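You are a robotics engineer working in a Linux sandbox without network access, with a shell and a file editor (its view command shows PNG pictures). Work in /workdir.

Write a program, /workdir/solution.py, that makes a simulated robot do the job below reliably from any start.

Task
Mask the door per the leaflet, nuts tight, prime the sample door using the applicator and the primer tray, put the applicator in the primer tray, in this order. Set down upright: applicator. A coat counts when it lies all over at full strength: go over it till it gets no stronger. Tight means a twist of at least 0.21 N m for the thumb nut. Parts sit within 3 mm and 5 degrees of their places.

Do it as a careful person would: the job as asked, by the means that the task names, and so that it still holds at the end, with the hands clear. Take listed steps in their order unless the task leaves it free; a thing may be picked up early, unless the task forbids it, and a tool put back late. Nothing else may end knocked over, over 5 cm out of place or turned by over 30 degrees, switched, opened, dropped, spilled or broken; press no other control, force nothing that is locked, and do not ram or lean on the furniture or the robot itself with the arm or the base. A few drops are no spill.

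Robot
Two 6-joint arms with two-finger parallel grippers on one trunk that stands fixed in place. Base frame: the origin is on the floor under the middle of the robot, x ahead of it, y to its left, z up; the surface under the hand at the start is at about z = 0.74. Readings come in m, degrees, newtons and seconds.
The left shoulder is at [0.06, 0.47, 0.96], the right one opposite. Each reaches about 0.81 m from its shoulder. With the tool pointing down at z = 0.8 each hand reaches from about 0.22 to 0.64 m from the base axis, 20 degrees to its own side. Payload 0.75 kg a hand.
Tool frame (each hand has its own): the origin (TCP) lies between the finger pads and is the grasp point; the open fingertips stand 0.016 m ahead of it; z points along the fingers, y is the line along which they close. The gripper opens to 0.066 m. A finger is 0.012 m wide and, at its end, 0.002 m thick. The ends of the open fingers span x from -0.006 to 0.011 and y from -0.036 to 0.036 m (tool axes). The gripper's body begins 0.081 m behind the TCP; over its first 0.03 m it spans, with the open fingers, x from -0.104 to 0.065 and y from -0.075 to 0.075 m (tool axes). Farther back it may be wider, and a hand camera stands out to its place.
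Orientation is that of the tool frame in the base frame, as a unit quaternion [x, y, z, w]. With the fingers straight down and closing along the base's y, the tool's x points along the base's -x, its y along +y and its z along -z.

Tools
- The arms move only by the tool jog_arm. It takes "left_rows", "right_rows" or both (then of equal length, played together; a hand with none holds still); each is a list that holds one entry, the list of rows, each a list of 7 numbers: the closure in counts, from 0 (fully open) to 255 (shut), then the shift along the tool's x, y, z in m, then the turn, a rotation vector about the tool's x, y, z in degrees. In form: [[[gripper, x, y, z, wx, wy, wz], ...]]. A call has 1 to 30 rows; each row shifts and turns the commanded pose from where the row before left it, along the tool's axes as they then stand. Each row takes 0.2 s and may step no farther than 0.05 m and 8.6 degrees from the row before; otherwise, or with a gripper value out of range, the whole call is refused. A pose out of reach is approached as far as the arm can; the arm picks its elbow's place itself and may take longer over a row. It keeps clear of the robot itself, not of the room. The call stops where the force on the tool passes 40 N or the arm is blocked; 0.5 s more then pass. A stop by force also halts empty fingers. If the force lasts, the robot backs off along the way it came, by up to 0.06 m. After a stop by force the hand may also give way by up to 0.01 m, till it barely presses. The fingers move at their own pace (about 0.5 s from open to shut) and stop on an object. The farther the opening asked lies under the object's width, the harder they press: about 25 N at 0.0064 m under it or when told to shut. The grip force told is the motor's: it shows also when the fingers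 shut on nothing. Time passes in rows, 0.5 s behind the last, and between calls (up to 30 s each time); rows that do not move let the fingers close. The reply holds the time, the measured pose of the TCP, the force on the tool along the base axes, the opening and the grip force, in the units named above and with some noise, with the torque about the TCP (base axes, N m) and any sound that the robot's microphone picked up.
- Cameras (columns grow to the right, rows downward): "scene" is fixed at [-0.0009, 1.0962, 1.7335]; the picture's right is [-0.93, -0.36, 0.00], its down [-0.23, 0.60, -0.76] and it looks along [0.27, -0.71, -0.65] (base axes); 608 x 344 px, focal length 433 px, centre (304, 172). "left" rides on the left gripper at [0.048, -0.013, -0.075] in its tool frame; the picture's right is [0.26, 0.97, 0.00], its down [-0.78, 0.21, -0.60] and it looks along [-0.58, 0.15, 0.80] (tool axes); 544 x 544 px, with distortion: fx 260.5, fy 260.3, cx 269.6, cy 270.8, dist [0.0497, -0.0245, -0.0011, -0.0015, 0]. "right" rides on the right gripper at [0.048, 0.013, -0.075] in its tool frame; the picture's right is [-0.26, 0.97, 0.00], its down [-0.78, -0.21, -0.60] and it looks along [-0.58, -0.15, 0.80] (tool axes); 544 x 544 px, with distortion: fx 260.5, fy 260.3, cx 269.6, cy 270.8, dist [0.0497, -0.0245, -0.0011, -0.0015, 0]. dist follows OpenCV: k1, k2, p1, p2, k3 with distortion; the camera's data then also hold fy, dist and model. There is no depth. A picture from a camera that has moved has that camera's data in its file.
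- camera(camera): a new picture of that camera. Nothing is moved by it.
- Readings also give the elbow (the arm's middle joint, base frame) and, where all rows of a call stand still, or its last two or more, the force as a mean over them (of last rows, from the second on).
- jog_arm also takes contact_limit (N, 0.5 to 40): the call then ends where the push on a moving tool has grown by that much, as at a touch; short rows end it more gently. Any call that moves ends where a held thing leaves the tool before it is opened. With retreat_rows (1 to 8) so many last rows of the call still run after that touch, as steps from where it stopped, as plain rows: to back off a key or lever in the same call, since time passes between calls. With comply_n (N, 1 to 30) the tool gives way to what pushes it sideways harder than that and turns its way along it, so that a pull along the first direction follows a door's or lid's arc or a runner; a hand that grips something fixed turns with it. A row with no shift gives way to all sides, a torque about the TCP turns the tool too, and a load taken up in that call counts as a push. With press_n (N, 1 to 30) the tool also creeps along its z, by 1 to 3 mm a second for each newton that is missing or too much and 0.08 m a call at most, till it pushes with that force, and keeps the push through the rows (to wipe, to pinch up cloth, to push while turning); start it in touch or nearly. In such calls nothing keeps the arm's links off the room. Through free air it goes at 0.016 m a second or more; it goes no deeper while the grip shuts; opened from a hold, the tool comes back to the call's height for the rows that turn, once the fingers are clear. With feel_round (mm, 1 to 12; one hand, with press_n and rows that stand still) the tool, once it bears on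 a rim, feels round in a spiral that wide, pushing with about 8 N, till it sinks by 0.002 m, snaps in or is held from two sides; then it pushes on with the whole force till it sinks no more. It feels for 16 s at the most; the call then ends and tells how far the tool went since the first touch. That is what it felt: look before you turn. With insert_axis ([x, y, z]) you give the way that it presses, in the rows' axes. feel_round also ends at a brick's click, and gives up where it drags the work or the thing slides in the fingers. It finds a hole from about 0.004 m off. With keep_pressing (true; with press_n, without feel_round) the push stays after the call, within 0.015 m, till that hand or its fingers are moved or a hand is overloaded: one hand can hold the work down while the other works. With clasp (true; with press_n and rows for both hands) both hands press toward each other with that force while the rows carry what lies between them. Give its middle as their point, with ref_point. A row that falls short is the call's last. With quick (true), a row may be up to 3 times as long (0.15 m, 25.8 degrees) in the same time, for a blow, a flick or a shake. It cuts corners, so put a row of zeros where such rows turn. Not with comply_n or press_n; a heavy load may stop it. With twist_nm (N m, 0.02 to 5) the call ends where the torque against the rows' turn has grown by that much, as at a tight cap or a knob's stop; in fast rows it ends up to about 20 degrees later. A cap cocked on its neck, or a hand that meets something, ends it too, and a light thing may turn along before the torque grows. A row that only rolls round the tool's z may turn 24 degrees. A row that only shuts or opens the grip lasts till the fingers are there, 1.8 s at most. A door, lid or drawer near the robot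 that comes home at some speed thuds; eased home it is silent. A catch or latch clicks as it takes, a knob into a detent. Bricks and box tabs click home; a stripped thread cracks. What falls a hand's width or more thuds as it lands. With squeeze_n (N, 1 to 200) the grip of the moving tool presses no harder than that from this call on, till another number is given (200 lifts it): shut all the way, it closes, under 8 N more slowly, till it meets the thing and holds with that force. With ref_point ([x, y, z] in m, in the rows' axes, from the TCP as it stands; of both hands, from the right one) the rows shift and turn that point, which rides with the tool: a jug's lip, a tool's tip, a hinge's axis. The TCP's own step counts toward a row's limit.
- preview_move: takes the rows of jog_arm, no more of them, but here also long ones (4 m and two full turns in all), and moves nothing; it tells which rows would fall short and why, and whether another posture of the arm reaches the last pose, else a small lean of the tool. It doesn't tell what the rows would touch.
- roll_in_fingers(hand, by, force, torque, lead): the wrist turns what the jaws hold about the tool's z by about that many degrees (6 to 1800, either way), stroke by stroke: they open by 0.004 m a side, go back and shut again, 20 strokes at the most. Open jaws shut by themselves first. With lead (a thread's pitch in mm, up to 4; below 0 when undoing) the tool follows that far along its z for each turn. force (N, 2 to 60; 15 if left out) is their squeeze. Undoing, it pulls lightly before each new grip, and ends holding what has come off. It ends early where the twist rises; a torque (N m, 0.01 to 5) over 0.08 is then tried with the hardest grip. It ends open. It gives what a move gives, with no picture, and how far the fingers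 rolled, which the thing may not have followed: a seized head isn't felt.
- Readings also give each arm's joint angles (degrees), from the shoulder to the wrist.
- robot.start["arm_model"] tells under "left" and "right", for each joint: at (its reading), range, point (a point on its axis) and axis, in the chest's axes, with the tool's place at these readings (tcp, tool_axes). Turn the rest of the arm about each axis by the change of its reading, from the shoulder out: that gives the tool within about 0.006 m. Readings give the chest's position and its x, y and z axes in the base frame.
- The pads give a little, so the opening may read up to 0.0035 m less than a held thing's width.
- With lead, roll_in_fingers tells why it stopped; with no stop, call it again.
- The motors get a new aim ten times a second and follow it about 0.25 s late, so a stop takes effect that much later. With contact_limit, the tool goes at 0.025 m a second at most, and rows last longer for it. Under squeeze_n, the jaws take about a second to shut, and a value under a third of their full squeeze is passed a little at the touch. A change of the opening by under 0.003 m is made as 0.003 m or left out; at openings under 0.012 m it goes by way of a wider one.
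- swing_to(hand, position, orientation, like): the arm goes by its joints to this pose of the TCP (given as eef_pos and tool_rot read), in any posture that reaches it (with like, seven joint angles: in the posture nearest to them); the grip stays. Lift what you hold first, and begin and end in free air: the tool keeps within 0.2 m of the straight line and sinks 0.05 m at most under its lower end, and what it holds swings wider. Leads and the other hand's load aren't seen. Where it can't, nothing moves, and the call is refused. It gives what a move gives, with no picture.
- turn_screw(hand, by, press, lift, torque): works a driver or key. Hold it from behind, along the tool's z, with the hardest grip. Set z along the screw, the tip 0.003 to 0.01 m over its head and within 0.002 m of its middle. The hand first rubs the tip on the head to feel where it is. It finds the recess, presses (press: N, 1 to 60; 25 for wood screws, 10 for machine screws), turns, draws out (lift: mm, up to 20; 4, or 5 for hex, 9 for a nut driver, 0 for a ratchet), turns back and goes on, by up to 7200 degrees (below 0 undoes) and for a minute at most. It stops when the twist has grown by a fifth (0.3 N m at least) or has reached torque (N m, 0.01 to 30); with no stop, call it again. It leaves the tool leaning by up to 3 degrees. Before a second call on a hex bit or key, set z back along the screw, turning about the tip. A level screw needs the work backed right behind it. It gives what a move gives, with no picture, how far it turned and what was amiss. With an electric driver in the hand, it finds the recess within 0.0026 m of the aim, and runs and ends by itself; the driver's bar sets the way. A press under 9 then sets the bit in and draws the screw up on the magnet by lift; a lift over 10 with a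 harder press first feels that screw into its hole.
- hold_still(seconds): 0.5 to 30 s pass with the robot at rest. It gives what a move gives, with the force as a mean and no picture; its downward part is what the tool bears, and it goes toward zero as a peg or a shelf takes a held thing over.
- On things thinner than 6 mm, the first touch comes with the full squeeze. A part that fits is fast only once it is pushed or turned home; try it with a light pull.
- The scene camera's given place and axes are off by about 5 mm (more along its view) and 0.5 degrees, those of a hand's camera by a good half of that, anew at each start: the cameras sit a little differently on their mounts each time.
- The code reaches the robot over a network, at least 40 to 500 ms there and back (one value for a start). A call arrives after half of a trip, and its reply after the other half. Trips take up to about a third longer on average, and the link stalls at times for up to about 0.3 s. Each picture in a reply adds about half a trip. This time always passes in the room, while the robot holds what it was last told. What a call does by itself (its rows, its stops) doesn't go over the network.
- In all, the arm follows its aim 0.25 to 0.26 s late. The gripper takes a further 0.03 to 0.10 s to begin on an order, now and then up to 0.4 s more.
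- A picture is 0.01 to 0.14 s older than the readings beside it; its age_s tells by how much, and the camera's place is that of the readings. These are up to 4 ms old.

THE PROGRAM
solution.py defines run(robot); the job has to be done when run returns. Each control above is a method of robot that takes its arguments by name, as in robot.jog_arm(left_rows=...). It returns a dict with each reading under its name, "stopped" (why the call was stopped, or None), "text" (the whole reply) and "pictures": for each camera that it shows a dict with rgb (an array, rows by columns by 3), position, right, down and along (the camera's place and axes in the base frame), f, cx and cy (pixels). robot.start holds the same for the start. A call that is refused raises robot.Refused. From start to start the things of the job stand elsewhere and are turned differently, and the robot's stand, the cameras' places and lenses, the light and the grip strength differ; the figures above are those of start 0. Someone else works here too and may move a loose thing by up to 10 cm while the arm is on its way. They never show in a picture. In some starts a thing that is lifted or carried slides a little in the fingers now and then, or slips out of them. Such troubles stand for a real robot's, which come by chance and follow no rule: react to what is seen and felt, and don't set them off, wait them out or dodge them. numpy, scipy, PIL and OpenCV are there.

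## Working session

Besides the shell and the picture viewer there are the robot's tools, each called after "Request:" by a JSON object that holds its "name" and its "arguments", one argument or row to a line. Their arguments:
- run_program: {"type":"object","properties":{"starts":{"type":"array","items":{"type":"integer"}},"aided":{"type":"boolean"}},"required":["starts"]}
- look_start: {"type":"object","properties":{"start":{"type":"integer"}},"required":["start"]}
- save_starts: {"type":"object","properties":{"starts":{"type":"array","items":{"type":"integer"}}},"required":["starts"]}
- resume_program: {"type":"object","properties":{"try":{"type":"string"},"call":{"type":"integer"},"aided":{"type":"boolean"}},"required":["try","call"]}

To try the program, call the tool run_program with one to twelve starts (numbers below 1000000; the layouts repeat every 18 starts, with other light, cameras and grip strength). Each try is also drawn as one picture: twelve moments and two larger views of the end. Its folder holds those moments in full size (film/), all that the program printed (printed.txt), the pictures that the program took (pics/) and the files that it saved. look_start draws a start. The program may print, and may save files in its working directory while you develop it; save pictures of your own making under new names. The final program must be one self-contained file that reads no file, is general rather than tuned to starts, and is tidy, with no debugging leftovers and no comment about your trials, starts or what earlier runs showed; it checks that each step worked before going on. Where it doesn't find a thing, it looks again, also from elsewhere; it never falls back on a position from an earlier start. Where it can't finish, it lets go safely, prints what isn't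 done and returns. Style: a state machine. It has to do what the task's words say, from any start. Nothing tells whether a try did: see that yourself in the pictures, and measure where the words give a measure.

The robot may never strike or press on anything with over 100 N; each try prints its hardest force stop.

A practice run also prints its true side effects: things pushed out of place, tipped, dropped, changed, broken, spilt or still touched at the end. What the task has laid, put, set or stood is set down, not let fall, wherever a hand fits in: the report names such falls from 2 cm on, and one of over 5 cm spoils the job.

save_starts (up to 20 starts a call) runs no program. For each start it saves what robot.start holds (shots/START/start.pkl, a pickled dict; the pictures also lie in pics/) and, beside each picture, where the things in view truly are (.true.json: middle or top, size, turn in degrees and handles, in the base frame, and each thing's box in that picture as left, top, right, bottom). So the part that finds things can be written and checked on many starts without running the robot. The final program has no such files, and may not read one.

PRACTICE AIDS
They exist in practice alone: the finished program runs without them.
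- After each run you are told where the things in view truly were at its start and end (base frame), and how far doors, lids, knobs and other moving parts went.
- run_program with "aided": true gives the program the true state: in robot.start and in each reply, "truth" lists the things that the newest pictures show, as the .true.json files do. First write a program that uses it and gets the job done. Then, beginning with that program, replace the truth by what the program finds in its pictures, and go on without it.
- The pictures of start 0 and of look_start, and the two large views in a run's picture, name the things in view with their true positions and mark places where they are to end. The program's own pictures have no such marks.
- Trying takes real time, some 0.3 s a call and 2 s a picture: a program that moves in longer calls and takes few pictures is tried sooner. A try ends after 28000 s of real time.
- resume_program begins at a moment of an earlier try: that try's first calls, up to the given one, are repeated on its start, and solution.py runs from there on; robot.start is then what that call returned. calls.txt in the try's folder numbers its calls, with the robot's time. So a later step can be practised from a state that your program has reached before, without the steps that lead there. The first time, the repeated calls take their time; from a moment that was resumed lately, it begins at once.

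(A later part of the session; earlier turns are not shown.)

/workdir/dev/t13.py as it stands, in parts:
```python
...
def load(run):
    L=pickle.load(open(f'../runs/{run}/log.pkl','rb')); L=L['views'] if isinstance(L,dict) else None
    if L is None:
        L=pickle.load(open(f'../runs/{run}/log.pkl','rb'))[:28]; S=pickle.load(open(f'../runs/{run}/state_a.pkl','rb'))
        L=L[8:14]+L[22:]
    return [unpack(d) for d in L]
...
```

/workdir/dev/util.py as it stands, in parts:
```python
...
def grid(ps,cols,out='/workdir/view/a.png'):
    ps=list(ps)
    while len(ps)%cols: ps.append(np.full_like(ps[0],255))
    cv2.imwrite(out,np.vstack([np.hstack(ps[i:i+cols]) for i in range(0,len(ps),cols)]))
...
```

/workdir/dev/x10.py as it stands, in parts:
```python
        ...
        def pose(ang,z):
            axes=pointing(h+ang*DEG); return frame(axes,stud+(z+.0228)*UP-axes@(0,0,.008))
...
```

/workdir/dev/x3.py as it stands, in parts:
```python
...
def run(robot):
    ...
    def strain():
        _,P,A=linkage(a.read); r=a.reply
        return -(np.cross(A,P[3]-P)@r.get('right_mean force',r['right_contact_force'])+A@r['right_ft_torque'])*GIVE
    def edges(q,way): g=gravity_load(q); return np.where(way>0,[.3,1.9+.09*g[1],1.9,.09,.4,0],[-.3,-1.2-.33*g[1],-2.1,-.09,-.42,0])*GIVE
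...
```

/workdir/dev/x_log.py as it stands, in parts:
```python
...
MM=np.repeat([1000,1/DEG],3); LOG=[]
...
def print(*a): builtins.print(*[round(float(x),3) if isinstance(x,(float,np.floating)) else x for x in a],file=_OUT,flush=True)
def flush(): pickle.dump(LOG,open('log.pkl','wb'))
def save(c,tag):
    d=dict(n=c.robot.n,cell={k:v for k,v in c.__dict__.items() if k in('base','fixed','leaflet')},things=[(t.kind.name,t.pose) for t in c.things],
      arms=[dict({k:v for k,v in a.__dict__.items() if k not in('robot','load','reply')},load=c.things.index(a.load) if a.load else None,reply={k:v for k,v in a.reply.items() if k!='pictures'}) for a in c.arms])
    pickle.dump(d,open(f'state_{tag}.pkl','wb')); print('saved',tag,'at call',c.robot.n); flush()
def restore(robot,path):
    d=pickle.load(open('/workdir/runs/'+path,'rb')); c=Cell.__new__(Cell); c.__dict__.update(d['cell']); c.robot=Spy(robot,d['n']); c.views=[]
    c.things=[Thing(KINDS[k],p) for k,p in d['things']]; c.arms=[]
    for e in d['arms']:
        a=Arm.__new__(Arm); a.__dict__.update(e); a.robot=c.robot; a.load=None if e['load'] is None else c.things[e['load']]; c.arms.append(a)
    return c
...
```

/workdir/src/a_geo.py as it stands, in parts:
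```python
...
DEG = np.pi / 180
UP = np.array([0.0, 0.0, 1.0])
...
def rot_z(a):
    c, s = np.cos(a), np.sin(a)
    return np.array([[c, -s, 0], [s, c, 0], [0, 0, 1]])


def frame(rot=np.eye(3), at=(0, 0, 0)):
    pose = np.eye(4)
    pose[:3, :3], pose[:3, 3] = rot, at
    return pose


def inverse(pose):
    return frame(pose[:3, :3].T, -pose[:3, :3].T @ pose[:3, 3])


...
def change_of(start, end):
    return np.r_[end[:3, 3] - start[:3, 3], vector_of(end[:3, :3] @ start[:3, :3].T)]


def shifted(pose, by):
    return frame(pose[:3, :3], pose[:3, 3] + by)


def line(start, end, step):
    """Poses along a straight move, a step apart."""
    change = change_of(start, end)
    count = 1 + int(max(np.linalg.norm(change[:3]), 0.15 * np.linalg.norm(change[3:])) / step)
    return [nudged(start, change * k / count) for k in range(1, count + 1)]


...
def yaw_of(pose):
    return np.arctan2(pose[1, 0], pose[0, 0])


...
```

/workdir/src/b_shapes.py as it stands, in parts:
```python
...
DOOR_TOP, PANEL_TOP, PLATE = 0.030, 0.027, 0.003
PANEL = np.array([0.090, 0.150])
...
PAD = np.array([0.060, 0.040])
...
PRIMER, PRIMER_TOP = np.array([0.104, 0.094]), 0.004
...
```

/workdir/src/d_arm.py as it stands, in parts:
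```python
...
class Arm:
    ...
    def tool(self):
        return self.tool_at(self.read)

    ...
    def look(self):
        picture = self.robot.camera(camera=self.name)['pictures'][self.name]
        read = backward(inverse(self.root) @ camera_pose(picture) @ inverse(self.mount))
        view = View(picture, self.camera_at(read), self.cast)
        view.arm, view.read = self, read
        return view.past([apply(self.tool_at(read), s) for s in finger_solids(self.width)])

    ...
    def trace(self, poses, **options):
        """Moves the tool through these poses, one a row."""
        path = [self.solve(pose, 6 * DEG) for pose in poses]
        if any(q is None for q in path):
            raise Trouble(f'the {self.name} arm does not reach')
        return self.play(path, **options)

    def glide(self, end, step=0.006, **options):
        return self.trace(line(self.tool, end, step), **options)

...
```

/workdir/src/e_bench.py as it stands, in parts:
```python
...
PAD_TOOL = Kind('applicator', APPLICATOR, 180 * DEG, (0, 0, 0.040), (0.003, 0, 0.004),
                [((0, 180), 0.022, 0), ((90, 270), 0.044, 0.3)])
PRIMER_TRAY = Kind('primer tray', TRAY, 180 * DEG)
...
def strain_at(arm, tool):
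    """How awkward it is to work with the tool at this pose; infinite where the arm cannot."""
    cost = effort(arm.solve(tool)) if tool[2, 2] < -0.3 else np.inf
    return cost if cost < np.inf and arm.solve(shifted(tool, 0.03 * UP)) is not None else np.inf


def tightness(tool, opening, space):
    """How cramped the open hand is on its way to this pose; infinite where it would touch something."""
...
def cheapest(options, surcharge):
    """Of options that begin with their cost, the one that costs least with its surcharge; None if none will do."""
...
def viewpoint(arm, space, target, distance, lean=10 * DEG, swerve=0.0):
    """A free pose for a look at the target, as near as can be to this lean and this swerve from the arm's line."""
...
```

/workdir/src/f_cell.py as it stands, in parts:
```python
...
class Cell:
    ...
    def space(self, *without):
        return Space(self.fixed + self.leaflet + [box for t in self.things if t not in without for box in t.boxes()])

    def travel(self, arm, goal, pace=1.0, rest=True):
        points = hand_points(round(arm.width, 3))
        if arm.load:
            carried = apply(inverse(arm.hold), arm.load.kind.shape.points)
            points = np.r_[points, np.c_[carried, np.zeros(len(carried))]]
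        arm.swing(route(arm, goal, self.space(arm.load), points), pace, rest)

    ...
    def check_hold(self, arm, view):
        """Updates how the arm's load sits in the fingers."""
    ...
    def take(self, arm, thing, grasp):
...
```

```bash
cd /workdir && cat dev/mk2.sh dev/x_log.py dev/x6.py dev/x7.py dev/x9.py dev/x10.py dev/util.py dev/t16.py dev/p1.py dev/lay.py
```

```text
#!/bin/bash
# concatenate source modules (and an experiment) into one program
cd /workdir; cat "$@" | grep -v -E '^from [a-z]_[a-z]+ import' > solution.py
from f_cell import *
import pickle,time
np.set_printoptions(precision=2,suppress=True,linewidth=170)
KINDS={k.name:k for k in (END,SIDE,THUMB_NUT,PAD_TOOL,PRIMER_TRAY)}
MM=np.repeat([1000,1/DEG],3); LOG=[]
def pack(v): return dict(rgb=v.rgb,pose=v.pose,focal=v.focal,centre=v.centre,cast=v.arm.cast,blind=np.packbits(v.blind),arm=v.arm.name,tool=v.arm.tool_at(v.read))
class Spy:
    def __init__(s,robot,n=0): s.r=robot; s.n=n; s.start=robot.start
    def __getattr__(s,k):
        f=getattr(s.r,k)
        def g(**kw): s.n+=1; return f(**kw)
        return g
_look=Arm.look
def spylook(a):
    v=_look(a); LOG.append(dict(pack(v),n=a.robot.n,width=a.width,load=a.load and a.load.kind.name,hold=a.hold)); return v
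Arm.look=spylook
import builtins
_OUT=open('out.txt','w')
def print(*a): builtins.print(*[round(float(x),3) if isinstance(x,(float,np.floating)) else x for x in a],file=_OUT,flush=True)
def flush(): pickle.dump(LOG,open('log.pkl','wb'))
def save(c,tag):
    d=dict(n=c.robot.n,cell={k:v for k,v in c.__dict__.items() if k in('base','fixed','leaflet')},things=[(t.kind.name,t.pose) for t in c.things],
      arms=[dict({k:v for k,v in a.__dict__.items() if k not in('robot','load','reply')},load=c.things.index(a.load) if a.load else None,reply={k:v for k,v in a.reply.items() if k!='pictures'}) for a in c.arms])
    pickle.dump(d,open(f'state_{tag}.pkl','wb')); print('saved',tag,'at call',c.robot.n); flush()
def restore(robot,path):
    d=pickle.load(open('/workdir/runs/'+path,'rb')); c=Cell.__new__(Cell); c.__dict__.update(d['cell']); c.robot=Spy(robot,d['n']); c.views=[]
    c.things=[Thing(KINDS[k],p) for k,p in d['things']]; c.arms=[]
    for e in d['arms']:
        a=Arm.__new__(Arm); a.__dict__.update(e); a.robot=c.robot; a.load=None if e['load'] is None else c.things[e['load']]; c.arms.append(a)
    return c
def prepare(robot):
    c=Cell(Spy(robot))
    for a in c.arms: c.park(a)
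    for a in c.arms:
        c.calibrate(a); c.survey(a); c.park(a)
    c.leaflet=leaflet_boxes(c.views)
    print([c.take_stock(k,n) for k,n in ((SIDE,2),(END,2),(PAD_TOOL,1),(PRIMER_TRAY,1),(THUMB_NUT,2))])
    return c
from x_log import *
def mount(c,thing,goals,lift):
    cost,a,g,goal=c.direct_plan(thing,goals); print(thing.kind.name,a.name,'lean',round(g.lean/DEG),'cost %.1f'%cost)
    for o in c.arms:
        if o is not a and abs(apply(inverse(c.base),o.tool[:3,3])[1])<.4: c.park(o)
    c.take(a,thing,g)
    c.travel(a,shifted(goal@a.hold,(lift+.02)*UP),rest=False)
    holes=thing.kind.shape.holes
    def off(): return apply(thing.pose,holes)-apply(goal,holes)
    for k in range(4):
        a.glide(shifted(goal@a.hold,(lift+.004)*UP)); c.check_hold(a,a.look())
        pt=inverse(a.hold)[:3,3]; top=shifted(goal@a.hold,lift*UP); ok=a.settle(shifted(top,.003*UP),.001,pt,.1,4)
        print('  settled',ok,change_of(goal,a.tool@inverse(a.hold))*MM)
        a.trace([shifted(top,s) for s in [*np.outer([.001,-.001,-.003],UP),*spiral((.0007,.003),(.003,.006),2.5),-.006*UP]])
        f=c.check_hold(a,a.look()); print('  probe',(off()-lift*UP).ravel()*1000,a.reply.get(a.name+'_mean force'))
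        if f.share>.35 and off()[:,2].max()<lift-.002:
            a.trace([shifted(top,s) for s in [*spiral((.001,.001),(.006,lift),1.5),-lift*UP]],free=False)
            f=c.check_hold(a,a.look()); print('  down',off().ravel()*1000,a.reply.get(a.name+'_mean force'))
            if f.share>.35 and off()[:,2].max()<.005: break
        a.glide(shifted(a.tool,(top[2,3]+.008-a.tool[2,3])*UP),free=False)
    c.release(a,g.opening); a.grip(OPEN_WIDTH); v=a.look()
    f=Fit(thing.kind.shape,goal,[v],[.005]*3+[.05]*3); print('  rests',change_of(goal,f.pose)*MM,f.count,f.share); thing.pose=goal
def run(robot):
    c=prepare(robot); save(c,'a')
    try:
        for t in [t for t in c.things if t.kind is END]:
            mount(c,t,[frame(rot_z(k*np.pi),(0,np.sign(t.pose[1,3])*PIN_Y,DOOR_TOP)) for k in(0,1)],PIN_TOP-DOOR_TOP)
        save(c,'b')
        for t,k in zip([t for t in c.things if t.kind is SIDE],(1,-1)):
            mount(c,t,[frame(rot_z(-k*np.pi/2),(k*(POST_X-HOLE_Y),0,DOOR_TOP))],STUD_TOP-DOOR_TOP-PLATE)
        for a in c.arms: c.park(a)
        save(c,'c')
    finally: flush()
from x_log import *
def nut(r,near):
    t=[t for t in r.get('truth',[]) if t['name']=='thumb nut']
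    if t: t=min(t,key=lambda t:np.linalg.norm(np.subtract(t['centre'],near))); return t['centre'],t['yaw'],t['tilt']
def run(robot):
    c=restore(robot,'012_start15/state_c.pkl'); L,R=c.arms; stud=np.array([-POST_X,0,.036]); sb=apply(inverse(c.base),stud)
    def tell(tag):
        r=c.robot.camera(camera='left'); print(tag,nut(r,sb))
    try:
        t=[t for t in c.things if t.kind is THUMB_NUT][0]
        cost,a,g,goal=c.direct_plan(t,[frame(rot_z(y*DEG),stud) for y in range(0,360,20)]); print(a.name,g.lean/DEG,cost)
        c.take(a,t,g)
        c.travel(L,viewpoint(L,c.space(),stud+.02*UP,.2,45*DEG,-30*DEG))
        lift=STUD_TOP-.036; c.travel(a,shifted(goal@a.hold,(lift+.02)*UP),rest=False)
        a.glide(shifted(goal@a.hold,(lift+.005)*UP)); c.check_hold(a,a.look())
        pt=inverse(a.hold)[:3,3]; top=shifted(goal@a.hold,lift*UP); ok=a.settle(shifted(top,.003*UP),.001,pt,.02,4)
        print('  settled',ok,change_of(goal,a.tool@inverse(a.hold))*MM); a.look(); L.look(); tell('hover'); save(c,'h')
        a.trace([shifted(top,s) for s in [*np.outer([.001,-.001,-.003],UP),*spiral((.0007,.003),(.003,.006),2.5),-.006*UP]])
        c.check_hold(a,a.look()); print('  probe',change_of(goal,t.pose)*MM,a.reply.get(a.name+'_mean force')); L.look(); tell('probe')
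        a.trace([shifted(top,s) for s in [*spiral((.001,.001),(.006,.014),1.5),-.014*UP]],free=False)
        c.check_hold(a,a.look()); print('  down',change_of(goal,t.pose)*MM,a.reply.get(a.name+'_mean force')); L.look(); tell('down'); save(c,'d')
        a.grip(g.opening,3); tell('open'); c.release(a,g.opening); a.look(); L.look(); tell('free'); a.closure=0; c.park(a); save(c,'e')
    finally: flush()
from x_log import *
def nut(r,near):
    t=[t for t in r.get('truth',[]) if t['name']=='thumb nut']
    if t: t=min(t,key=lambda t:np.linalg.norm(np.subtract(t['centre'],near))); return t['centre'],t['yaw'],t['tilt']
def run(robot):
    c=restore(robot,'015_start15/state_r.pkl'); L,R=c.arms; stud=np.array([-POST_X,0,.036]); sb=apply(inverse(c.base),stud)
    def tell(tag):
        r=c.robot.camera(camera='left'); print(tag,nut(r,sb))
    try:
        t=[t for t in c.things if t.kind is THUMB_NUT][0]; a=L; z=.008; h=heading_to(a,stud)
        def pose(ang,z):
            axes=pointing(h+ang*DEG); return frame(axes,stud+(z+.0228)*UP-axes@(0,0,.008))
        stops=0
        for k in range(14):
            a.closure=closure_for(.042); a.trace(line(a.tool,pose(0,z),.02)+line(pose(0,z),pose(105,z),.02)); a.settle(pose(105,z),.0012,swivel=.005,tries=3)
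            v=a.look(); f=Fit(NUT,frame(at=stud+z*UP),[v],[.0005,.0005,.002,.005,.005,1e-4],(8,4,3)); print(k,'seen z %.2f'%((f.pose[2,3]-.036)*1000),f.count,'miss',change_of(pose(105,z),a.tool)*MM); tell('   truth')
            z=f.pose[2,3]-.036-.0007
            a.grip(0,1); y0=yaw_of(a.tool); w=a.width; g=a.reply['left_grip_force']
            stop=a.trace([pose(x,z) for x in np.linspace(105,-105,27)[1:]],rest=False,free=False,twist_nm=.25)
            r=a.reply; print('   w',w,g,'turned',(yaw_of(a.tool)-y0)/DEG%360-360,'stop',stop,'tq',r['left_ft_torque'],'F',r['left_contact_force'],'w',a.width,[l for l in r['text'].split('\n') if 'sound' in l or 'twist' in l])
            if stop:
                r=c.robot.hold_still(seconds=1); print('   hold',r['left_ft_torque'],r['left_mean force']); stops+=1
            a.grip(.042,1)
            if stops==1 and stop: save(c,'t')
            if stops>=3: break
        tell('end'); a.glide(backed_off(a.tool)); a.closure=0; c.park(a); save(c,'u')
    finally: flush()
from x_log import *
def nut(r,near):
    t=[t for t in r.get('truth',[]) if t['name']=='thumb nut']
    if t: t=min(t,key=lambda t:np.linalg.norm(np.subtract(t['centre'],near))); return t['centre'],t['yaw'],t['tilt']
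def run(robot):
    c=restore(robot,'016_start15/state_t.pkl'); L,R=c.arms; stud=np.array([-POST_X,0,.036]); sb=apply(inverse(c.base),stud)
    def tell():
        return nut(c.robot.camera(camera='left'),sb)
    try:
        a=L; z=.0003; h=heading_to(a,stud)
        def pose(ang,z):
            axes=pointing(h+ang*DEG); return frame(axes,stud+(z+.0228)*UP-axes@(0,0,.008))
        for sq in (10,18,200):
            a.glide(pose(30,z),.02); a.settle(pose(30,z),.0012,swivel=.005,tries=3)
            a.grip(0,1,squeeze_n=sq); a.grip(0,3); print('squeeze',sq,a.reply['left_grip_force'],a.width,a.reply['left_ft_torque'],tell()); y0=yaw_of(a.tool); q=a.aim.copy()
            for x in (3,6,9,12,16,24,40):
                q2=q.copy(); q2[5]+=x*DEG; a.send([q2]*3); r=a.reply
                print('   cmd',x,'turned %.1f'%((yaw_of(a.tool)-y0)/DEG),r['stopped'],'tq',r['left_ft_torque'],tell() if x in(9,16,40) else '',[l for l in r['text'].split('\n') if 'sound' in l or 'twist' in l])
            a.grip(.042,2); print('  open',a.reply['left_ft_torque'],tell())
        a.glide(backed_off(a.tool)); a.closure=0; c.park(a); save(c,'u')
    finally: flush()
import sys,glob,pickle,time; sys.path.insert(0,'/workdir/src')
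from d_arm import *
np.set_printoptions(precision=3,suppress=True,linewidth=170)
def mkview(rgb,pose,cast,tool=None,width=.066,name='left'):
    v=View(dict(rgb=rgb,f=260.5,fy=260.3,cx=269.6,cy=270.8),pose,cast)
    if tool is not None: v.blind|=grown(v.cover([apply(tool,s) for s in finger_solids(width)]),9)
    return v
def crop(v,centre,half,size=400,items=(),gamma=.7,label=''):
    c,d=v.project(np.array(centre)); h=half/d*v.focal[0]; k=size/(2*h)
    A=np.array([[-k,0,size/2+k*c[0]],[0,-k,size/2+k*c[1]]])
    im=cv2.warpAffine(v.rgb,A,(size,size),flags=cv2.INTER_CUBIC); im=(255*(im/255.)**gamma).astype(np.uint8)[:,:,::-1].copy()
    for P,col in items:
        px=v.project(P)[0] if P.shape[1]==3 else P
        for p in px@A[:,:2].T+A[:,2]:
            if np.abs(p).max()<5000: cv2.circle(im,(int(p[0]*4),int(p[1]*4)),4,col,-1,cv2.LINE_AA,2)
    cv2.putText(im,label,(3,14),0,.45,(0,0,255)); return im
def grid(ps,cols,out='/workdir/view/a.png'):
    ps=list(ps)
    while len(ps)%cols: ps.append(np.full_like(ps[0],255))
    cv2.imwrite(out,np.vstack([np.hstack(ps[i:i+cols]) for i in range(0,len(ps),cols)]))
def unpack(d):
    v=View(dict(rgb=d['rgb'],f=d['focal'][0],fy=d['focal'][1],cx=d['centre'][0],cy=d['centre'][1]),d['pose'],d['cast'])
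    v.blind=np.unpackbits(d['blind'])[:544*544].reshape(544,544)>0; v.blind=grown(~grown(~v.blind,15),15)|(grown(d['rgb'].max(2)==0,7)&~grown(~grown(np.pad(np.zeros((500,500),bool),22,constant_values=True),3),1)); v.d=d; return v
from util import *
from e_bench import *
K={k.name:k for k in (END,SIDE,THUMB_NUT,PAD_TOOL,PRIMER_TRAY)}
def show(d,size=520,extra=True):
    v=unpack(d); it=[]
    if d['load']: it.append((apply(d['tool']@inverse(d['hold']),np.concatenate(K[d['load']].shape.solids+[h[:,0] for h in K[d['load']].shape.marks])),(255,255,0)))
    it.append((np.concatenate([prism_edges(circle(.008,x,y,8),.03,STUD_TOP if y==0 else PIN_TOP,False)[:,0] for x in(-POST_X,POST_X) for y in(-PIN_Y,0,PIN_Y)]),(0,0,255)))
    im=v.rgb[:,:,::-1].copy()
    for P,col in it:
        px,dep=v.project(P)
        for p in px[(dep>.01)&(np.abs(px).max(1)<2000)]: cv2.circle(im,(int(p[0]*4),int(p[1]*4)),3,col,-1,cv2.LINE_AA,2)
    im=cv2.resize(im[::-1,::-1],(size,size),interpolation=cv2.INTER_AREA); cv2.putText(im,str(d['n']),(5,18),0,.6,(0,255,255)); return im
if __name__=='__main__':
    ims=[]
    for s in sys.argv[1:]:
        run,*ns=s.split(':'); L=pickle.load(open(glob.glob(f'../runs/{run}*/log.pkl')[0],'rb'))
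        if not ns: print([(d['n'],d['load']) for d in L[28:]]); continue
        ims+=[show(d) for d in L if str(d['n']) in ns]
    if ims: grid(ims,3)
from util import *
from e_bench import *
from lay import layout
KINDS={k.name:k for k in (END,SIDE,THUMB_NUT,PAD_TOOL,PRIMER_TRAY)}
class Rb: pass
def world(s):
    L=layout(s); d=[t for t in L if t['name']=='sample door'][0]; base=inverse(frame(at=(*d['centre'][:2],.74)))
    r=Rb(); r.start=pickle.load(open(f'../shots/{s}/start.pkl','rb')); arms=[Arm(r,h,base) for h in('left','right')]
    th=[Thing(KINDS[t['name']],frame(rot_z((t['yaw']+(90 if t['name']=='end shield' else 0))*DEG),(*apply(base,t['centre'])[:2],0))) for t in L if t['name'] in KINDS]
    return base,arms,th
if __name__=='__main__':
  for s in range(18):
    base,arms,th=world(s); out=[]; t0=time.time()
    def best(t,goals):
        sp=Space(fixed_boxes(base)+[b for o in th if o is not t for b in o.boxes()]); res=[]
        for a in arms:
            for g in t.kind.grasps:
                c=grasp_cost(a,g,t.pose,sp)
                if c<np.inf:
                    res+=[(c+grasp_cost(a,g,G,sp),a.name[0],round(g.lean/DEG)) for G in goals]
        r=min(res) if res else None
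        return 'unreach' if r is None else '--' if r[0]==np.inf else '%s%d(%.1f)'%(r[1],r[2],r[0])
    for t in th:
        if t.kind is END: out.append('E[%s]'%' '.join(best(t,[frame(rot_z(k*np.pi),(0,y,DOOR_TOP)) for k in(0,1)]) for y in(.1,-.1)))
        if t.kind is SIDE:
            for fl in (0,1):
                t.pose=t.pose@frame(rot_z(np.pi))
                out.append('S%d[%s]'%(fl,' '.join(best(t,[frame(rot_z(-k*np.pi/2),(k*(POST_X-HOLE_Y),0,DOOR_TOP))]) for k in(1,-1))))
        if t.kind is THUMB_NUT: out.append('N[%s]'%' '.join(best(t,[frame(rot_z(y*DEG),(k*POST_X,0,.036)) for y in range(0,360,20)]) for k in(1,-1)))
    print(s,' '.join(out),'%.0fs'%(time.time()-t0))
import json,glob,numpy as np
def layout(s):
    seen={}
    for f in glob.glob(f'/workdir/shots/{s}/pics/*.true.json'):
        for t in json.load(open(f))['things']:
            if 'centre' in t: seen[(t['name'],tuple(t['centre']))]=t
    return sorted(seen.values(),key=lambda t:(t['name'],-t['centre'][1]))
if __name__=='__main__':
  for s in range(18):
    print(s,' | '.join('%s %.2f %.2f %d'%(t['name'].replace(' ','')[:5],*t['centre'][:2],t['yaw']) for t in layout(s)))
```

View /workdir/start0/pics/000_scene.png

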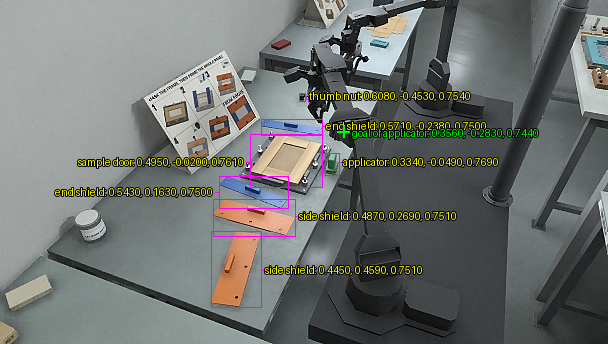

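```bash
cd /workdir && ls shots shots/* | head -60; ls view pics | head -50; ls runs/017_start15 runs/017_start15/*/ | head -60; cat start0/pics/000_scene.json | head -50
```

```text
shots:
0
1
10
11
12
13
14
15
16
17
2
3
4
5
6
7
8
9

shots/0:
pics
start.pkl

shots/1:
pics
start.pkl

shots/10:
pics
start.pkl

shots/11:
pics
start.pkl

shots/12:
pics
start.pkl

shots/13:
pics
start.pkl

shots/14:
pics
start.pkl

shots/15:
pics
start.pkl

shots/16:
pics
start.pkl

shots/17:
pics
start.pkl

pics:

view:
a.png
b.png
scenes0.png
scenes1.png
t002.png
t004.png
t007.png
t009.png
t011.png
runs/017_start15:
calls.txt
film
film.png
log.pkl
out.txt
pics
printed.txt
solution.py
state_u.pkl

runs/017_start15/film/:
00_440s.png
01_469s.png
02_494s.png
03_522s.png
04_551s.png
05_586s.png
06_586s.png
07_622s.png
08_656s.png
09_690s.png
10_728s.png
11_736s.png

runs/017_start15/pics/:
344_left.json
344_left.png
348_left.json
348_left.png
351_left.json
351_left.png
354_left.json
354_left.png
356_left.json
356_left.png
362_left.json
362_left.png
366_left.json
366_left.png
369_left.json
369_left.png
372_left.json
372_left.png
374_left.json
374_left.png
381_left.json
381_left.png
385_left.json
385_left.png
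388_left.json
388_left.png
391_left.json
391_left.png
394_left.json
394_left.png
{"position": [-0.0009, 1.0962, 1.7335], "right": [-0.9343, -0.3565, 0.0], "down": [-0.2303, 0.6037, -0.7632], "along": [0.2721, -0.7131, -0.6462], "f": 433.4, "cx": 304.0, "cy": 172.0, "age_s": 0.128}
```

```bash
cd /workdir/dev && python3 lay.py; cat ../shots/3/pics/000_scene.true.json | head -c 3000; ls ../runs/002_start2/pics ../runs/003_start2/pics | head -80
```

```text
0 appli 0.33 -0.05 97 | endsh 0.54 0.16 -96 | endsh 0.57 -0.24 97 | prime 0.36 -0.28 86 | sampl 0.49 -0.02 -90 | sides 0.45 0.46 103 | sides 0.49 0.27 2 | thumb 0.52 -0.40 -41 | thumb 0.61 -0.45 -11
1 appli 0.34 -0.29 -69 | endsh 0.55 0.37 -91 | endsh 0.38 -0.11 -174 | leafl 0.76 0.10 -89 | prime 0.52 -0.06 27 | sampl 0.45 0.18 -90 | sides 0.45 0.62 155 | sides 0.47 0.46 -4 | thumb 0.29 -0.15 -74 | thumb 0.49 -0.31 23
2 appli 0.28 -0.17 23 | endsh 0.42 0.32 -92 | endsh 0.35 -0.06 -80 | leafl 0.69 0.13 -95 | prime 0.48 -0.18 -90 | sampl 0.40 0.13 -90 | sides 0.38 0.62 29 | sides 0.38 0.42 -1 | thumb 0.67 -0.17 -67 | thumb 0.39 -0.30 -116
3 appli 0.51 -0.44 -83 | endsh 0.56 0.27 95 | endsh 0.49 -0.12 -90 | prime 0.71 -0.20 102 | sampl 0.49 0.08 -90 | sides 0.46 0.57 27 | sides 0.53 0.37 0 | thumb 0.47 -0.20 -98 | thumb 0.43 -0.40 98
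4 appli 0.45 -0.36 130 | endsh 0.41 0.35 -88 | endsh 0.43 -0.03 -91 | prime 0.46 -0.23 174 | sampl 0.45 0.13 -90 | sides 0.44 0.63 -39 | sides 0.57 0.45 -3 | thumb 0.28 0.09 -22 | thumb 0.42 -0.12 -175
5 appli 0.29 0.01 -81 | endsh 0.45 0.38 -91 | endsh 0.46 -0.05 -68 | leafl 0.75 0.20 -80 | prime 0.42 -0.29 -142 | sampl 0.45 0.18 -90 | sides 0.54 0.62 11 | sides 0.46 0.47 -3 | thumb 0.46 -0.17 -111 | thumb 0.30 -0.25 -176
6 appli 0.37 -0.41 8 | endsh 0.43 0.19 -90 | endsh 0.49 -0.21 -92 | leafl 0.71 0.09 -81 | prime 0.74 -0.31 -95 | sampl 0.45 -0.02 -90 | sides 0.46 0.49 -23 | sides 0.42 0.31 -164 | thumb 0.28 -0.04 -79 | thumb 0.32 -0.18 54
7 appli 0.45 -0.18 -6 | endsh 0.48 0.26 -91 | endsh 0.44 -0.10 -90 | prime 0.55 -0.31 -115 | sampl 0.45 0.08 -90 | sides 0.50 0.53 -8 | sides 0.49 0.37 -5 | thumb 0.31 -0.28 54 | thumb 0.37 -0.30 -108
8 appli 0.50 -0.40 -87 | endsh 0.58 0.23 -92 | endsh 0.48 -0.18 -82 | prime 0.66 -0.40 41 | sampl 0.49 0.03 -90 | sides 0.51 0.52 -176 | sides 0.44 0.34 8 | thumb 0.46 -0.27 -46 | thumb 0.40 -0.41 -160
9 appli 0.39 -0.12 72 | endsh 0.47 0.29 -107 | endsh 0.29 -0.25 -179 | leafl 0.75 0.02 -85 | prime 0.54 -0.31 73 | sampl 0.45 0.08 -90 | sides 0.46 0.52 1 | sides 0.56 0.40 0 | thumb 0.37 -0.22 160 | thumb 0.43 -0.24 -79
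10 appli 0.32 -0.24 140 | endsh 0.38 0.29 -90 | endsh 0.42 -0.13 -89 | prime 0.51 -0.23 93 | sampl 0.45 0.08 -90 | sides 0.46 0.53 -22 | sides 0.46 0.39 -1 | thumb 0.31 -0.06 17 | thumb 0.60 -0.23 -94
11 appli 0.36 -0.28 -123 | endsh 0.50 0.22 -97 | endsh 0.46 -0.17 -101 | prime 0.49 -0.32 88 | sampl 0.49 0.03 -90 | sides 0.58 0.53 -2 | sides 0.55 0.33 2 | thumb 0.60 -0.26 112 | thumb 0.61 -0.38 3
12 appli 0.35 -0.21 38 | endsh 0.46 0.32 -94 | endsh 0.45 -0.09 -90 | prime 0.43 -0.31 91 | sampl 0.45 0.13 -90 | sides 0.50 0.60 50 | sides 0.48 0.41 4 | thumb 0.27 0.04 -19 | thumb 0.33 -0.02 -165
13 appli 0.54 -0.32 135 | endsh 0.43 0.27 81 | endsh 0.43 -0.13 -96 | leafl 0.71 0.09 -81 | prime 0.41 -0.36 106 | sampl 0.45 0.08 -90 | sides 0.40 0.55 -34 | sides 0.41 0.38 -2 | thumb 0.53 -0.21 -130 | thumb 0.27 -0.33 170
14 appli 0.31 -0.16 -87 | endsh 0.41 0.31 -88 | endsh 0.51 -0.12 -93 | prime 0.62 -0.27 -79 | sampl 0.45 0.13 -90 | sides 0.48 0.59 -57 | sides 0.42 0.41 2 | thumb 0.47 -0.27 73 | thumb 0.47 -0.36 159
15 appli 0.32 -0.41 94 | endsh 0.40 0.28 -89 | endsh 0.42 -0.20 2 | prime 0.55 -0.23 170 | sampl 0.40 0.08 -90 | sides 0.46 0.53 21 | sides 0.37 0.36 -2 | thumb 0.34 -0.20 -19 | thumb 0.32 -0.27 -144
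16 appli 0.24 -0.16 -26 | endsh 0.38 0.21 97 | endsh 0.42 -0.16 -84 | prime 0.50 -0.29 -117 | sampl 0.40 0.03 -90 | sides 0.39 0.50 47 | sides 0.43 0.31 4 | thumb 0.39 -0.27 26 | thumb 0.35 -0.40 168
17 appli 0.33 -0.20 77 | endsh 0.52 0.28 -94 | endsh 0.49 -0.12 -93 | prime 0.62 -0.23 -90 | sampl 0.49 0.08 -90 | sides 0.48 0.55 -54 | sides 0.47 0.37 2 | thumb 0.30 0.05 -104
{"time_s": 0.0, "things": [{"name": "end shield", "centre": [0.561, 0.269, 0.75], "size": [0.05, 0.244, 0.021], "yaw": 95.0, "tilt": 0, "foot_top_z": [0.74, 0.761], "box": [238, 91, 305, 139]}, {"name": "side shield", "centre": [0.525, 0.371, 0.751], "size": [0.25, 0.077, 0.022], "yaw": 0.0, "tilt": 0, "foot_top_z": [0.74, 0.762], "box": [217, 76, 282, 126]}, {"name": "end shield", "centre": [0.495, -0.115, 0.75], "size": [0.05, 0.244, 0.021], "yaw": -90.0, "tilt": 0, "foot_top_z": [0.74, 0.761], "box": [295, 179, 373, 233]}, {"name": "side shield", "centre": [0.464, 0.571, 0.751], "size": [0.25, 0.077, 0.022], "yaw": 27.0, "tilt": 0, "foot_top_z": [0.74, 0.762], "box": [199, 48, 212, 78]}, {"name": "thumb nut", "centre": [0.433, -0.403, 0.754], "size": [0.028, 0.028, 0.028], "yaw": 98.0, "tilt": 0, "foot_top_z": [0.74, 0.768], "box": [389, 297, 401, 310]}, {"name": "thumb nut", "centre": [0.469, -0.203, 0.754], "size": [0.028, 0.028, 0.028], "yaw": -98.0, "tilt": 0, "foot_top_z": [0.74, 0.768], "box": [344, 230, 355, 240]}, {"name": "applicator", "centre": [0.51, -0.443, 0.769], "size": [0.06, 0.04, 0.058], "yaw": -83.0, "tilt": 0, "foot_top_z": [0.74, 0.798], "box": [413, 283, 443, 313]}, {"name": "sample door", "centre": [0.495, 0.08, 0.761], "size": [0.24, 0.18, 0.018], "yaw": -90.0, "tilt": 0, "foot_top_z": [0.752, 0.77], "box": [243, 118, 322, 201]}, {"name": "primer tray", "centre": [0.712, -0.198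, 0.749], "size": [0.11, 0.1, 0.018], "yaw": 102.0, "tilt": 0, "foot_top_z": [0.74, 0.758], "box": [386, 164, 436, 208]}, {"name": "mask tray", "top": [0.712, -0.198, 0.744], "size": [0.104, 0.094], "yaw": 102.0}]}../runs/002_start2/pics:
000_left.json
000_left.png
000_right.json
000_right.png
000_scene.json
000_scene.png
002_left.json
002_left.png
004_left.json
004_left.png
007_left.json
007_left.png
009_left.json
009_left.png
011_left.json
011_left.png
014_left.json
014_left.png
016_left.json
016_left.png
019_left.json
019_left.png
021_left.json
021_left.png
023_left.json
023_left.png
026_right.json
026_right.png
028_right.json
028_right.png
030_right.json
030_right.png
033_scene.json
033_scene.png

../runs/003_start2/pics:
000_left.json
000_left.png
000_right.json
000_right.png
000_scene.json
000_scene.png
```

```bash
cd /workdir && cat runs/017_start15/printed.txt | head -40; tail -5 runs/017_start15/calls.txt; cat runs/017_start15/out.txt | head -40; cat runs/012_start15/out.txt | head -80
```

```text
340 726.0 s camera
341 728.2 s jog_arm
342 728.4 s camera
343 732.5 s jog_arm
344 736.4 s jog_arm
squeeze 10 8.4 0.027 [-0.36, -0.03, 0.06] ([0.287, 0.08, 0.79], 55.0, 0)
   cmd 3 turned -2.4 None tq [-0.27, -0.23, 0.11]  []
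   cmd 6 turned -5.1 None tq [-0.17, -0.02, 0.22]  []
   cmd 9 turned -8.2 None tq [-0.16, 0.03, 0.25] ([0.287, 0.08, 0.79], 55.0, 0) []
   cmd 12 turned -11.5 None tq [0.27, 0.3, 0.13]  []
   cmd 16 turned -15.6 None tq [-0.4, -0.09, 0.13] ([0.287, 0.08, 0.79], 55.0, 0) []
   cmd 24 turned -23.2 None tq [0.29, 0.22, 0.21]  []
   cmd 40 turned -39.1 None tq [-0.05, -0.03, 0.25] ([0.287, 0.08, 0.79], 55.0, 0) []
  open [0.29, 0.09, 0.0] ([0.287, 0.08, 0.79], 55.0, 0)
squeeze 18 15.3 0.027 [-0.22, -0.36, -0.01] ([0.287, 0.08, 0.79], 55.0, 0)
   cmd 3 turned -2.1 None tq [-0.25, -0.21, 0.18]  []
   cmd 6 turned -5.2 None tq [-0.32, -0.05, 0.31]  []
   cmd 9 turned -8.4 None tq [-0.31, 0.03, 0.3] ([0.287, 0.08, 0.79], 55.0, 0) []
   cmd 12 turned -11.2 None tq [-0.18, -0.02, 0.23]  []
   cmd 16 turned -15.6 None tq [0.13, 0.28, 0.15] ([0.287, 0.08, 0.79], 55.0, 0) []
   cmd 24 turned -23.0 None tq [-0.38, 0.04, 0.31]  []
   cmd 40 turned -39.0 None tq [0.44, 0.22, 0.29] ([0.287, 0.08, 0.79], 55.0, 0) []
  open [0.36, 0.13, -0.03] ([0.287, 0.08, 0.79], 55.0, 0)
squeeze 200 33.1 0.027 [0.2, -0.07, 0.0] ([0.287, 0.08, 0.79], 55.0, 0)
   cmd 3 turned -1.0 None tq [0.17, 0.04, 0.58]  []
   cmd 6 turned -4.5 None tq [-0.14, -0.1, 0.46]  []
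   cmd 9 turned -7.7 None tq [0.14, 0.06, 0.45] ([0.287, 0.08, 0.79], 54.0, 0) []
   cmd 12 turned -10.6 None tq [-0.11, 0.06, 0.32]  []
   cmd 16 turned -15.1 None tq [-0.48, 0.0, 0.22] ([0.287, 0.08, 0.79], 54.0, 0) []
   cmd 24 turned -22.3 None tq [-0.3, -0.03, 0.5]  []
   cmd 40 turned -38.5 None tq [0.43, 0.19, 0.36] ([0.287, 0.08, 0.79], 53.0, 0) []
  open [0.29, 0.11, -0.03] ([0.287, 0.08, 0.79], 53.0, 0)
saved u at call 344
[True, True, True, True, False]
saved a at call 61
end shield right lean -10 cost 0.6
  check end shield [-0.45  0.09  0.59 -0.24  0.06  0.03] 158 1.0 0.999
  check end shield [-0.17  0.15  0.02  0.05  0.15 -0.02] 95 0.979 0.999
  grasp miss [-0.49  0.23  0.34  0.25 -0.06  0.06]
  width 0.013
  hold [ 0.01  0.77 -0.09 -0.01  0.15 -0.06] 58 0.97
  hold [ 0.02  0.03 -0.1  -0.   -0.31  0.01] 57 0.97
  settled True [-0.71  0.05 19.77 -0.01  0.24 -0.31]
  hold [-0.    0.01  0.01  0.   -0.03 -0.02] 58 0.89
  probe [-1.5  -0.19 -9.9  -1.5   0.02 -9.36] [-6.55, -10.34, -1.52]
  hold [-0.    0.01  0.01 -0.01 -0.07  0.07] 58 0.92
  down [-0.47  0.41  0.63 -0.47  0.88  1.46] [0.44, 0.67, 0.53]
  rests [ 0.64  0.61  0.58  0.01  0.19 -0.03] 145 0.924
end shield left lean -3 cost 0.4
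  check end shield [ 0.63 -0.29 -0.18 -0.01  0.1  -0.04] 155 1.0 0.999
  check end shield [-0.1   0.07  0.35 -0.05  0.01 -0.  ] 94 0.94 1.0
  grasp miss [ 0.15  0.13  0.62  0.39  0.2  -0.22]
  width 0.013
  hold [-0.11  1.07  0.2  -0.06  0.01  0.02] 57 0.98
  hold [ 0.04 -0.01 -0.05 -0.02  0.01  0.02] 57 0.98
  settled True [ 0.51 -0.37 19.3  -0.15 -0.35 -0.04]
  hold [ 0.04  0.05 -0.01  0.01 -0.09  0.1 ] 57 0.98
  probe [ 0.05  0.96 -4.36  0.05  0.69 -5.55] [-6.18, 5.48, -1.47]
  hold [-0.05  0.01 -0.1   0.03  0.07 -0.02] 57 0.84
  down [ 1.09 -0.41  1.25  1.09 -0.6   0.02] [0.77, 0.22, -0.96]
  rests [ 0.44 -0.32  0.43  0.05  0.14 -0.04] 142 0.922
saved b at call 107
side shield left lean 4 cost 0.6
  check side shield [-0.19  0.06  0.8  -0.34  0.21 -0.05] 163 0.926 0.998
  check side shield [-0.11 -0.3   0.02 -0.24 -0.13 -0.02] 100 0.855 0.999
  grasp miss [-0.21 -1.47 -0.04 -0.04 -0.46 -0.22]
  width 0.013
  hold [ 0.93 -0.2   0.05  0.02  0.15  0.06] 52 0.88
  hold [ 0.02  0.43 -1.19 -0.72 -0.01 -0.05] 41 0.72
  settled True [-0.57  0.21 20.88 -0.55 -0.04  0.2 ]
  hold [-0.11 -0.11  0.37 -0.03 -0.07  0.25] 43 0.77
  probe [ 0.12  0.86 -7.02 -0.35  0.86 -6.97 -0.83  0.86 -6.93] [2.83, -2.09, -0.03]
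  hold [-0.01 -0.08  0.64 -0.26  0.15 -0.04] 44 0.76
  down [-0.05  0.68  1.02 -0.25  0.68  1.03 -0.44  0.68  1.05] [4.16, -2.16, 2.66]
  rests [-0.54  0.92  1.29 -0.21 -1.05 -0.1 ] 105 0.633
side shield left lean -10 cost 0.5
  check side shield [-0.3   0.07  0.96 -0.44  0.14 -0.1 ] 181 0.984 0.997
  check side shield [ 0.01 -0.04  0.17 -0.5  -0.02 -0.02] 115 0.935 0.998
  grasp miss [ 1.59 -0.58  0.52  0.51  0.07  0.33]
  width 0.013
  hold [-0.18  0.83  0.08 -0.04 -0.1  -0.04] 61 0.92
  hold [-0.17  0.33 -0.73 -0.84  0.12 -0.38] 61 0.92
  settled False [-0.69  0.43 20.19  0.49 -0.06  0.07]
  hold [ 0.53 -0.09  0.25  0.   -0.13 -0.26] 61 0.97
  probe [ 0.94 -0.81 -7.08  0.68 -0.81 -6.93  0.42 -0.81 -6.78] [-0.64, -0.21, -0.57]
  hold [-0.42  0.05 -0.07 -0.07  0.03  0.03] 59 0.92
  down [ 1.07 -0.53  1.45  0.72 -0.53  1.3   0.36 -0.53  1.14] [-0.62, 1.72, 4.71]
  rests [ 0.82 -0.45  1.36 -0.12  0.53  0.05] 159 0.924
saved c at call 155
```

```bash
cd /workdir && cat > dev/x11.py <<'EOF'
from x_log import *
def run(robot):
    c=restore(robot,'017_start15/state_u.pkl'); L,R=c.arms
    try:
        t=[t for t in c.things if t.kind is PAD_TOOL][0]; tray=[t for t in c.things if t.kind is PRIMER_TRAY][0]
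        print('tray',tray.pose[:3,3],yaw_of(tray.pose)/DEG)
        sp=c.space(t); opts=[]
        for g in t.kind.grasps:
            c0=g.cost+strain_at(R,t.pose@g.tool)
            if c0==np.inf: continue
            dip=min(((strain_at(R,p@g.tool),k,p) for k,p in enumerate(tray.pose@frame(rot_z(k*np.pi/2),(0,0,PRIMER_TOP)) for k in range(4))),key=lambda x:x[0])
            for k in range(4):
                ext=np.abs(rot_z(k*np.pi/2)[:2,:2])@PAD; h=(PANEL-ext)/2
                cs=max(strain_at(R,frame(rot_z(k*np.pi/2),(sx*h[0],sy*h[1],PANEL_TOP))@g.tool) for sx in(-1,1) for sy in(-1,1))
                opts.append((c0+dip[0]+cs,g,dip[2],k,h))
        cost,g,dip,k,h=cheapest(opts,lambda g,dip,k,h:tightness(t.pose@g.tool,g.opening,sp))
        print('cost',cost,'lean',g.lean/DEG,'head',g.heading/DEG,'k',k,h)
        c.take(R,t,g)
        c.travel(L,viewpoint(L,c.space(),np.array([0,0.0,.027]),.2,35*DEG,0)); L.look()
        save(c,'p')
        a=R
        def at(p,dz): return shifted(p@a.hold,dz*UP)
        def F(): return a.reply.get('right_mean force',a.reply['right_contact_force'])
        def dodip():
            c.travel(a,at(dip,.04),rest=False); a.glide(at(dip,.01)); a.look()
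            for dz in (.004,0,-.003,-.006):
                a.trace([at(dip,dz)],free=False); print('  dip',dz,change_of(dip,a.tool@inverse(a.hold))*MM,F(),[l for l in a.reply['text'].split('\n') if 'sound' in l])
            a.look(); a.glide(at(dip,.04),free=False); c.check_hold(a,a.look())
        def P(x,y): return frame(rot_z(k*np.pi/2),(x,y,PANEL_TOP))
        dodip()
        c.travel(a,at(P(0,0),.05),rest=False); a.glide(at(P(0,0),.008)); L.look()
        for dz in (.003,0,-.003,-.006):
            a.trace([at(P(0,0),dz)],free=False); print('  press',dz,change_of(P(0,0),a.tool@inverse(a.hold))*MM,F())
        L.look(); a.glide(at(P(0,0),.05),free=False); c.check_hold(a,a.look()); L.look()
        for lane,dz in ((-1,-.002),(1,-.005)):
            s,e=P(lane*(h[0]-.003),-h[1]+.004),P(lane*(h[0]-.003),h[1]-.004)
            a.glide(at(s,.02)); a.glide(at(s,dz),.004,free=False); print('  start',change_of(s,a.tool@inverse(a.hold))*MM,F())
            a.trace(line(at(s,dz),at(e,dz),.008),free=False); print('  end',change_of(e,a.tool@inverse(a.hold))*MM,F())
            a.glide(at(e,.05),free=False); c.check_hold(a,a.look()); a.glide(at(P(0,-.15),.07),.02); L.look()
        r=c.robot.camera(camera='left'); print(r.get('truth'))
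        save(c,'q')
    finally: flush()
EOF
dev/mk2.sh src/[a-f]_*.py dev/x_log.py dev/x11.py
```

```text
(no output)
```

Request:
{"name": "resume_program", "arguments": {
  "try": "017_start15",
  "call": 344,
  "aided": true
}}

```text
start 15: the program ran to its end; ended at 844 s after 47 calls; force stops 1, the hardest at 40 N; side effects: mask pad is still touched; picture: runs/018_start15/film.png
truly, at the start (base frame, m): end shield middle [0.401, 0.278, 0.75], turned -89.0 degrees; side shield middle [0.366, 0.363, 0.751], turned -2.0 degrees; end shield middle [0.424, -0.202, 0.75], turned 2.0 degrees; side shield middle [0.455, 0.532, 0.751], turned 21.0 degrees; thumb nut middle [0.32, -0.265, 0.754], turned -144.0 degrees; thumb nut middle [0.344, -0.195, 0.754], turned -19.0 degrees; applicator middle [0.32, -0.406, 0.769], turned 94.0 degrees; sample door middle [0.395, 0.08, 0.761], turned -90.0 degrees; primer tray middle [0.552, -0.225, 0.749], turned 170.0 degrees; mask tray top [0.552, -0.225, 0.744], turned 170.0 degrees
truly, at the end (base frame, m): end shield middle [0.395, 0.18, 0.781], turned -90.0 degrees; side shield middle [0.312, 0.08, 0.781], turned 90.0 degrees; end shield middle [0.396, -0.019, 0.781], turned 90.0 degrees; side shield middle [0.478, 0.081, 0.781], turned -90.0 degrees; thumb nut middle [0.32, -0.265, 0.754], turned -144.0 degrees; thumb nut middle [0.287, 0.08, 0.79], turned 53.0 degrees; applicator middle [0.392, -0.067, 0.863], turned -91.0 degrees; sample door middle [0.395, 0.08, 0.761], turned -90.0 degrees; primer tray middle [0.553, -0.225, 0.749], turned 170.0 degrees; mask tray top [0.553, -0.225, 0.744], turned 170.0 degrees; leaflet middle [0.735, -0.009, 0.873], turned -90.0 degrees
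```

```bash
cd /workdir && cat runs/018_start15/out.txt; cd dev; python3 - <<'EOF'
from util import *
L=pickle.load(open('../runs/018_start15/log.pkl','rb'))
print([(d['n'],d['arm']) for d in L])
ims=[]
for d in L[3:]:
    im=cv2.resize(d['rgb'][::-1,::-1,::-1],(400,400),interpolation=cv2.INTER_AREA); cv2.putText(im,str(d['n'])+d['arm'],(5,18),0,.6,(0,255,255)); ims.append(im)
grid(ims,4)
EOF
```

```text
tray [ 0.16 -0.31 -0.  ] 170.064
cost 1.813 lean -45.0 head 0.0 k 3 [0.02 0.04]
  check applicator [-0.97 -1.36 -1.64 -0.2   0.6  -0.69] 76 0.894 0.997
  check applicator [-0.13  0.53  0.32 -0.07  0.41  0.37] 45 0.865 0.943
  grasp miss [ 1.17 -1.1   0.52 -0.42 -0.66  0.24]
  width 0.023
  hold [ 0.85 -1.11 -0.    0.06  0.49 -0.05] 29 0.83
saved p at call 354
  dip 0.004 [ 1.49 -0.86  6.86 -0.02 -0.05 -0.28] [-10.43, -1.41, 3.79] []
  dip 0 [ 3.58  0.26  6.4   0.19 -0.51 -0.19] [0.42, -0.55, 4.99] []
  dip -0.003 [ 3.75 -0.04  6.37  0.01 -0.52  0.03] [-16.48, -2.09, 7.17] []
  dip -0.006 [ 5.65  1.43  5.73  0.38 -0.89 -0.25] [-5.48, -0.32, 7.27] []
  hold [-0.61 -0.02 -0.93  1.02 -1.43  0.77] 28 0.7
  press 0.003 [ 0.86  0.04  4.1   0.22  0.09 -0.42] [0.95, 0.16, -0.58]
  press 0 [ 0.62  0.21  1.21  0.11  0.04 -0.25] [-4.39, -5.82, 0.84]
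  press -0.003 [ 1.7   0.15 -2.59 -0.29  0.18 -0.49] [-10.05, -10.73, 1.13]
  press -0.006 [ 2.58  1.21 -2.54 -0.11  0.   -0.4 ] [-10.91, -12.4, 2.65]
  hold [ 2.35 -0.36 -0.95  0.51  3.58  0.15] 28 0.9
  start [-1.07  1.28 -0.56  0.32  0.32 -0.5 ] [1.3, 1.06, 2.64]
  end [-1.81  0.12  0.25  0.17 -0.14  0.18] [-5.91, -7.33, 2.56]
  hold [ 0.06 -0.16 -0.01  0.02  0.13  0.2 ] 27 0.87
  start [-1.23  3.05 -0.3   0.3   0.22 -0.57] [-2.79, -5.03, 3.96]
  end [-1.41  3.71  0.86  0.37 -0.05 -0.04] [-5.09, -5.68, 3.48]
  hold [ 0.13 -0.15 -0.04  0.04  0.28  0.23] 26 0.84
[{'name': 'end shield', 'centre': [0.395, 0.18, 0.781], 'size': [0.05, 0.244, 0.021], 'yaw': -90.0, 'tilt': 0, 'foot_top_z': [0.77, 0.791]}, {'name': 'side shield', 'centre': [0.312, 0.08, 0.781], 'size': [0.25, 0.077, 0.022], 'yaw': 90.0, 'tilt': 0, 'foot_top_z': [0.77, 0.792]}, {'name': 'end shield', 'centre': [0.396, -0.019, 0.781], 'size': [0.05, 0.244, 0.021], 'yaw': 90.0, 'tilt': 0, 'foot_top_z': [0.77, 0.791]}, {'name': 'side shield', 'centre': [0.478, 0.081, 0.781], 'size': [0.25, 0.077, 0.022], 'yaw': -90.0, 'tilt': 0, 'foot_top_z': [0.77, 0.792]}, {'name': 'thumb nut', 'centre': [0.287, 0.08, 0.79], 'size': [0.028, 0.028, 0.028], 'yaw': 53.0, 'tilt': 0, 'foot_top_z': [0.776, 0.804]}, {'name': 'applicator', 'centre': [0.392, -0.067, 0.863], 'size': [0.06, 0.04, 0.058], 'yaw': -91.0, 'tilt': 4, 'foot_top_z': [0.832, 0.894]}, {'name': 'sample door', 'centre': [0.395, 0.08, 0.761], 'size': [0.24, 0.18, 0.018], 'yaw': -90.0, 'tilt': 0, 'foot_top_z': [0.752, 0.77]}, {'name': 'primer tray', 'centre': [0.553, -0.225, 0.749], 'size': [0.11, 0.1, 0.018], 'yaw': 170.0, 'tilt': 0, 'foot_top_z': [0.74, 0.758]}, {'name': 'mask tray', 'top': [0.553, -0.225, 0.744], 'size': [0.104, 0.094], 'yaw': 170.0}, {'name': 'leaflet',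 'centre': [0.735, -0.009, 0.873], 'size': [0.42, 0.193, 0.265], 'yaw': -90.0, 'tilt': 0, 'foot_top_z': [0.74, 1.005]}]
saved q at call 391
[(346, 'right'), (348, 'right'), (352, 'right'), (354, 'left'), (358, 'right'), (363, 'right'), (365, 'right'), (368, 'left'), (373, 'left'), (375, 'right'), (376, 'left'), (381, 'right'), (383, 'left'), (388, 'right'), (390, 'left')]
```

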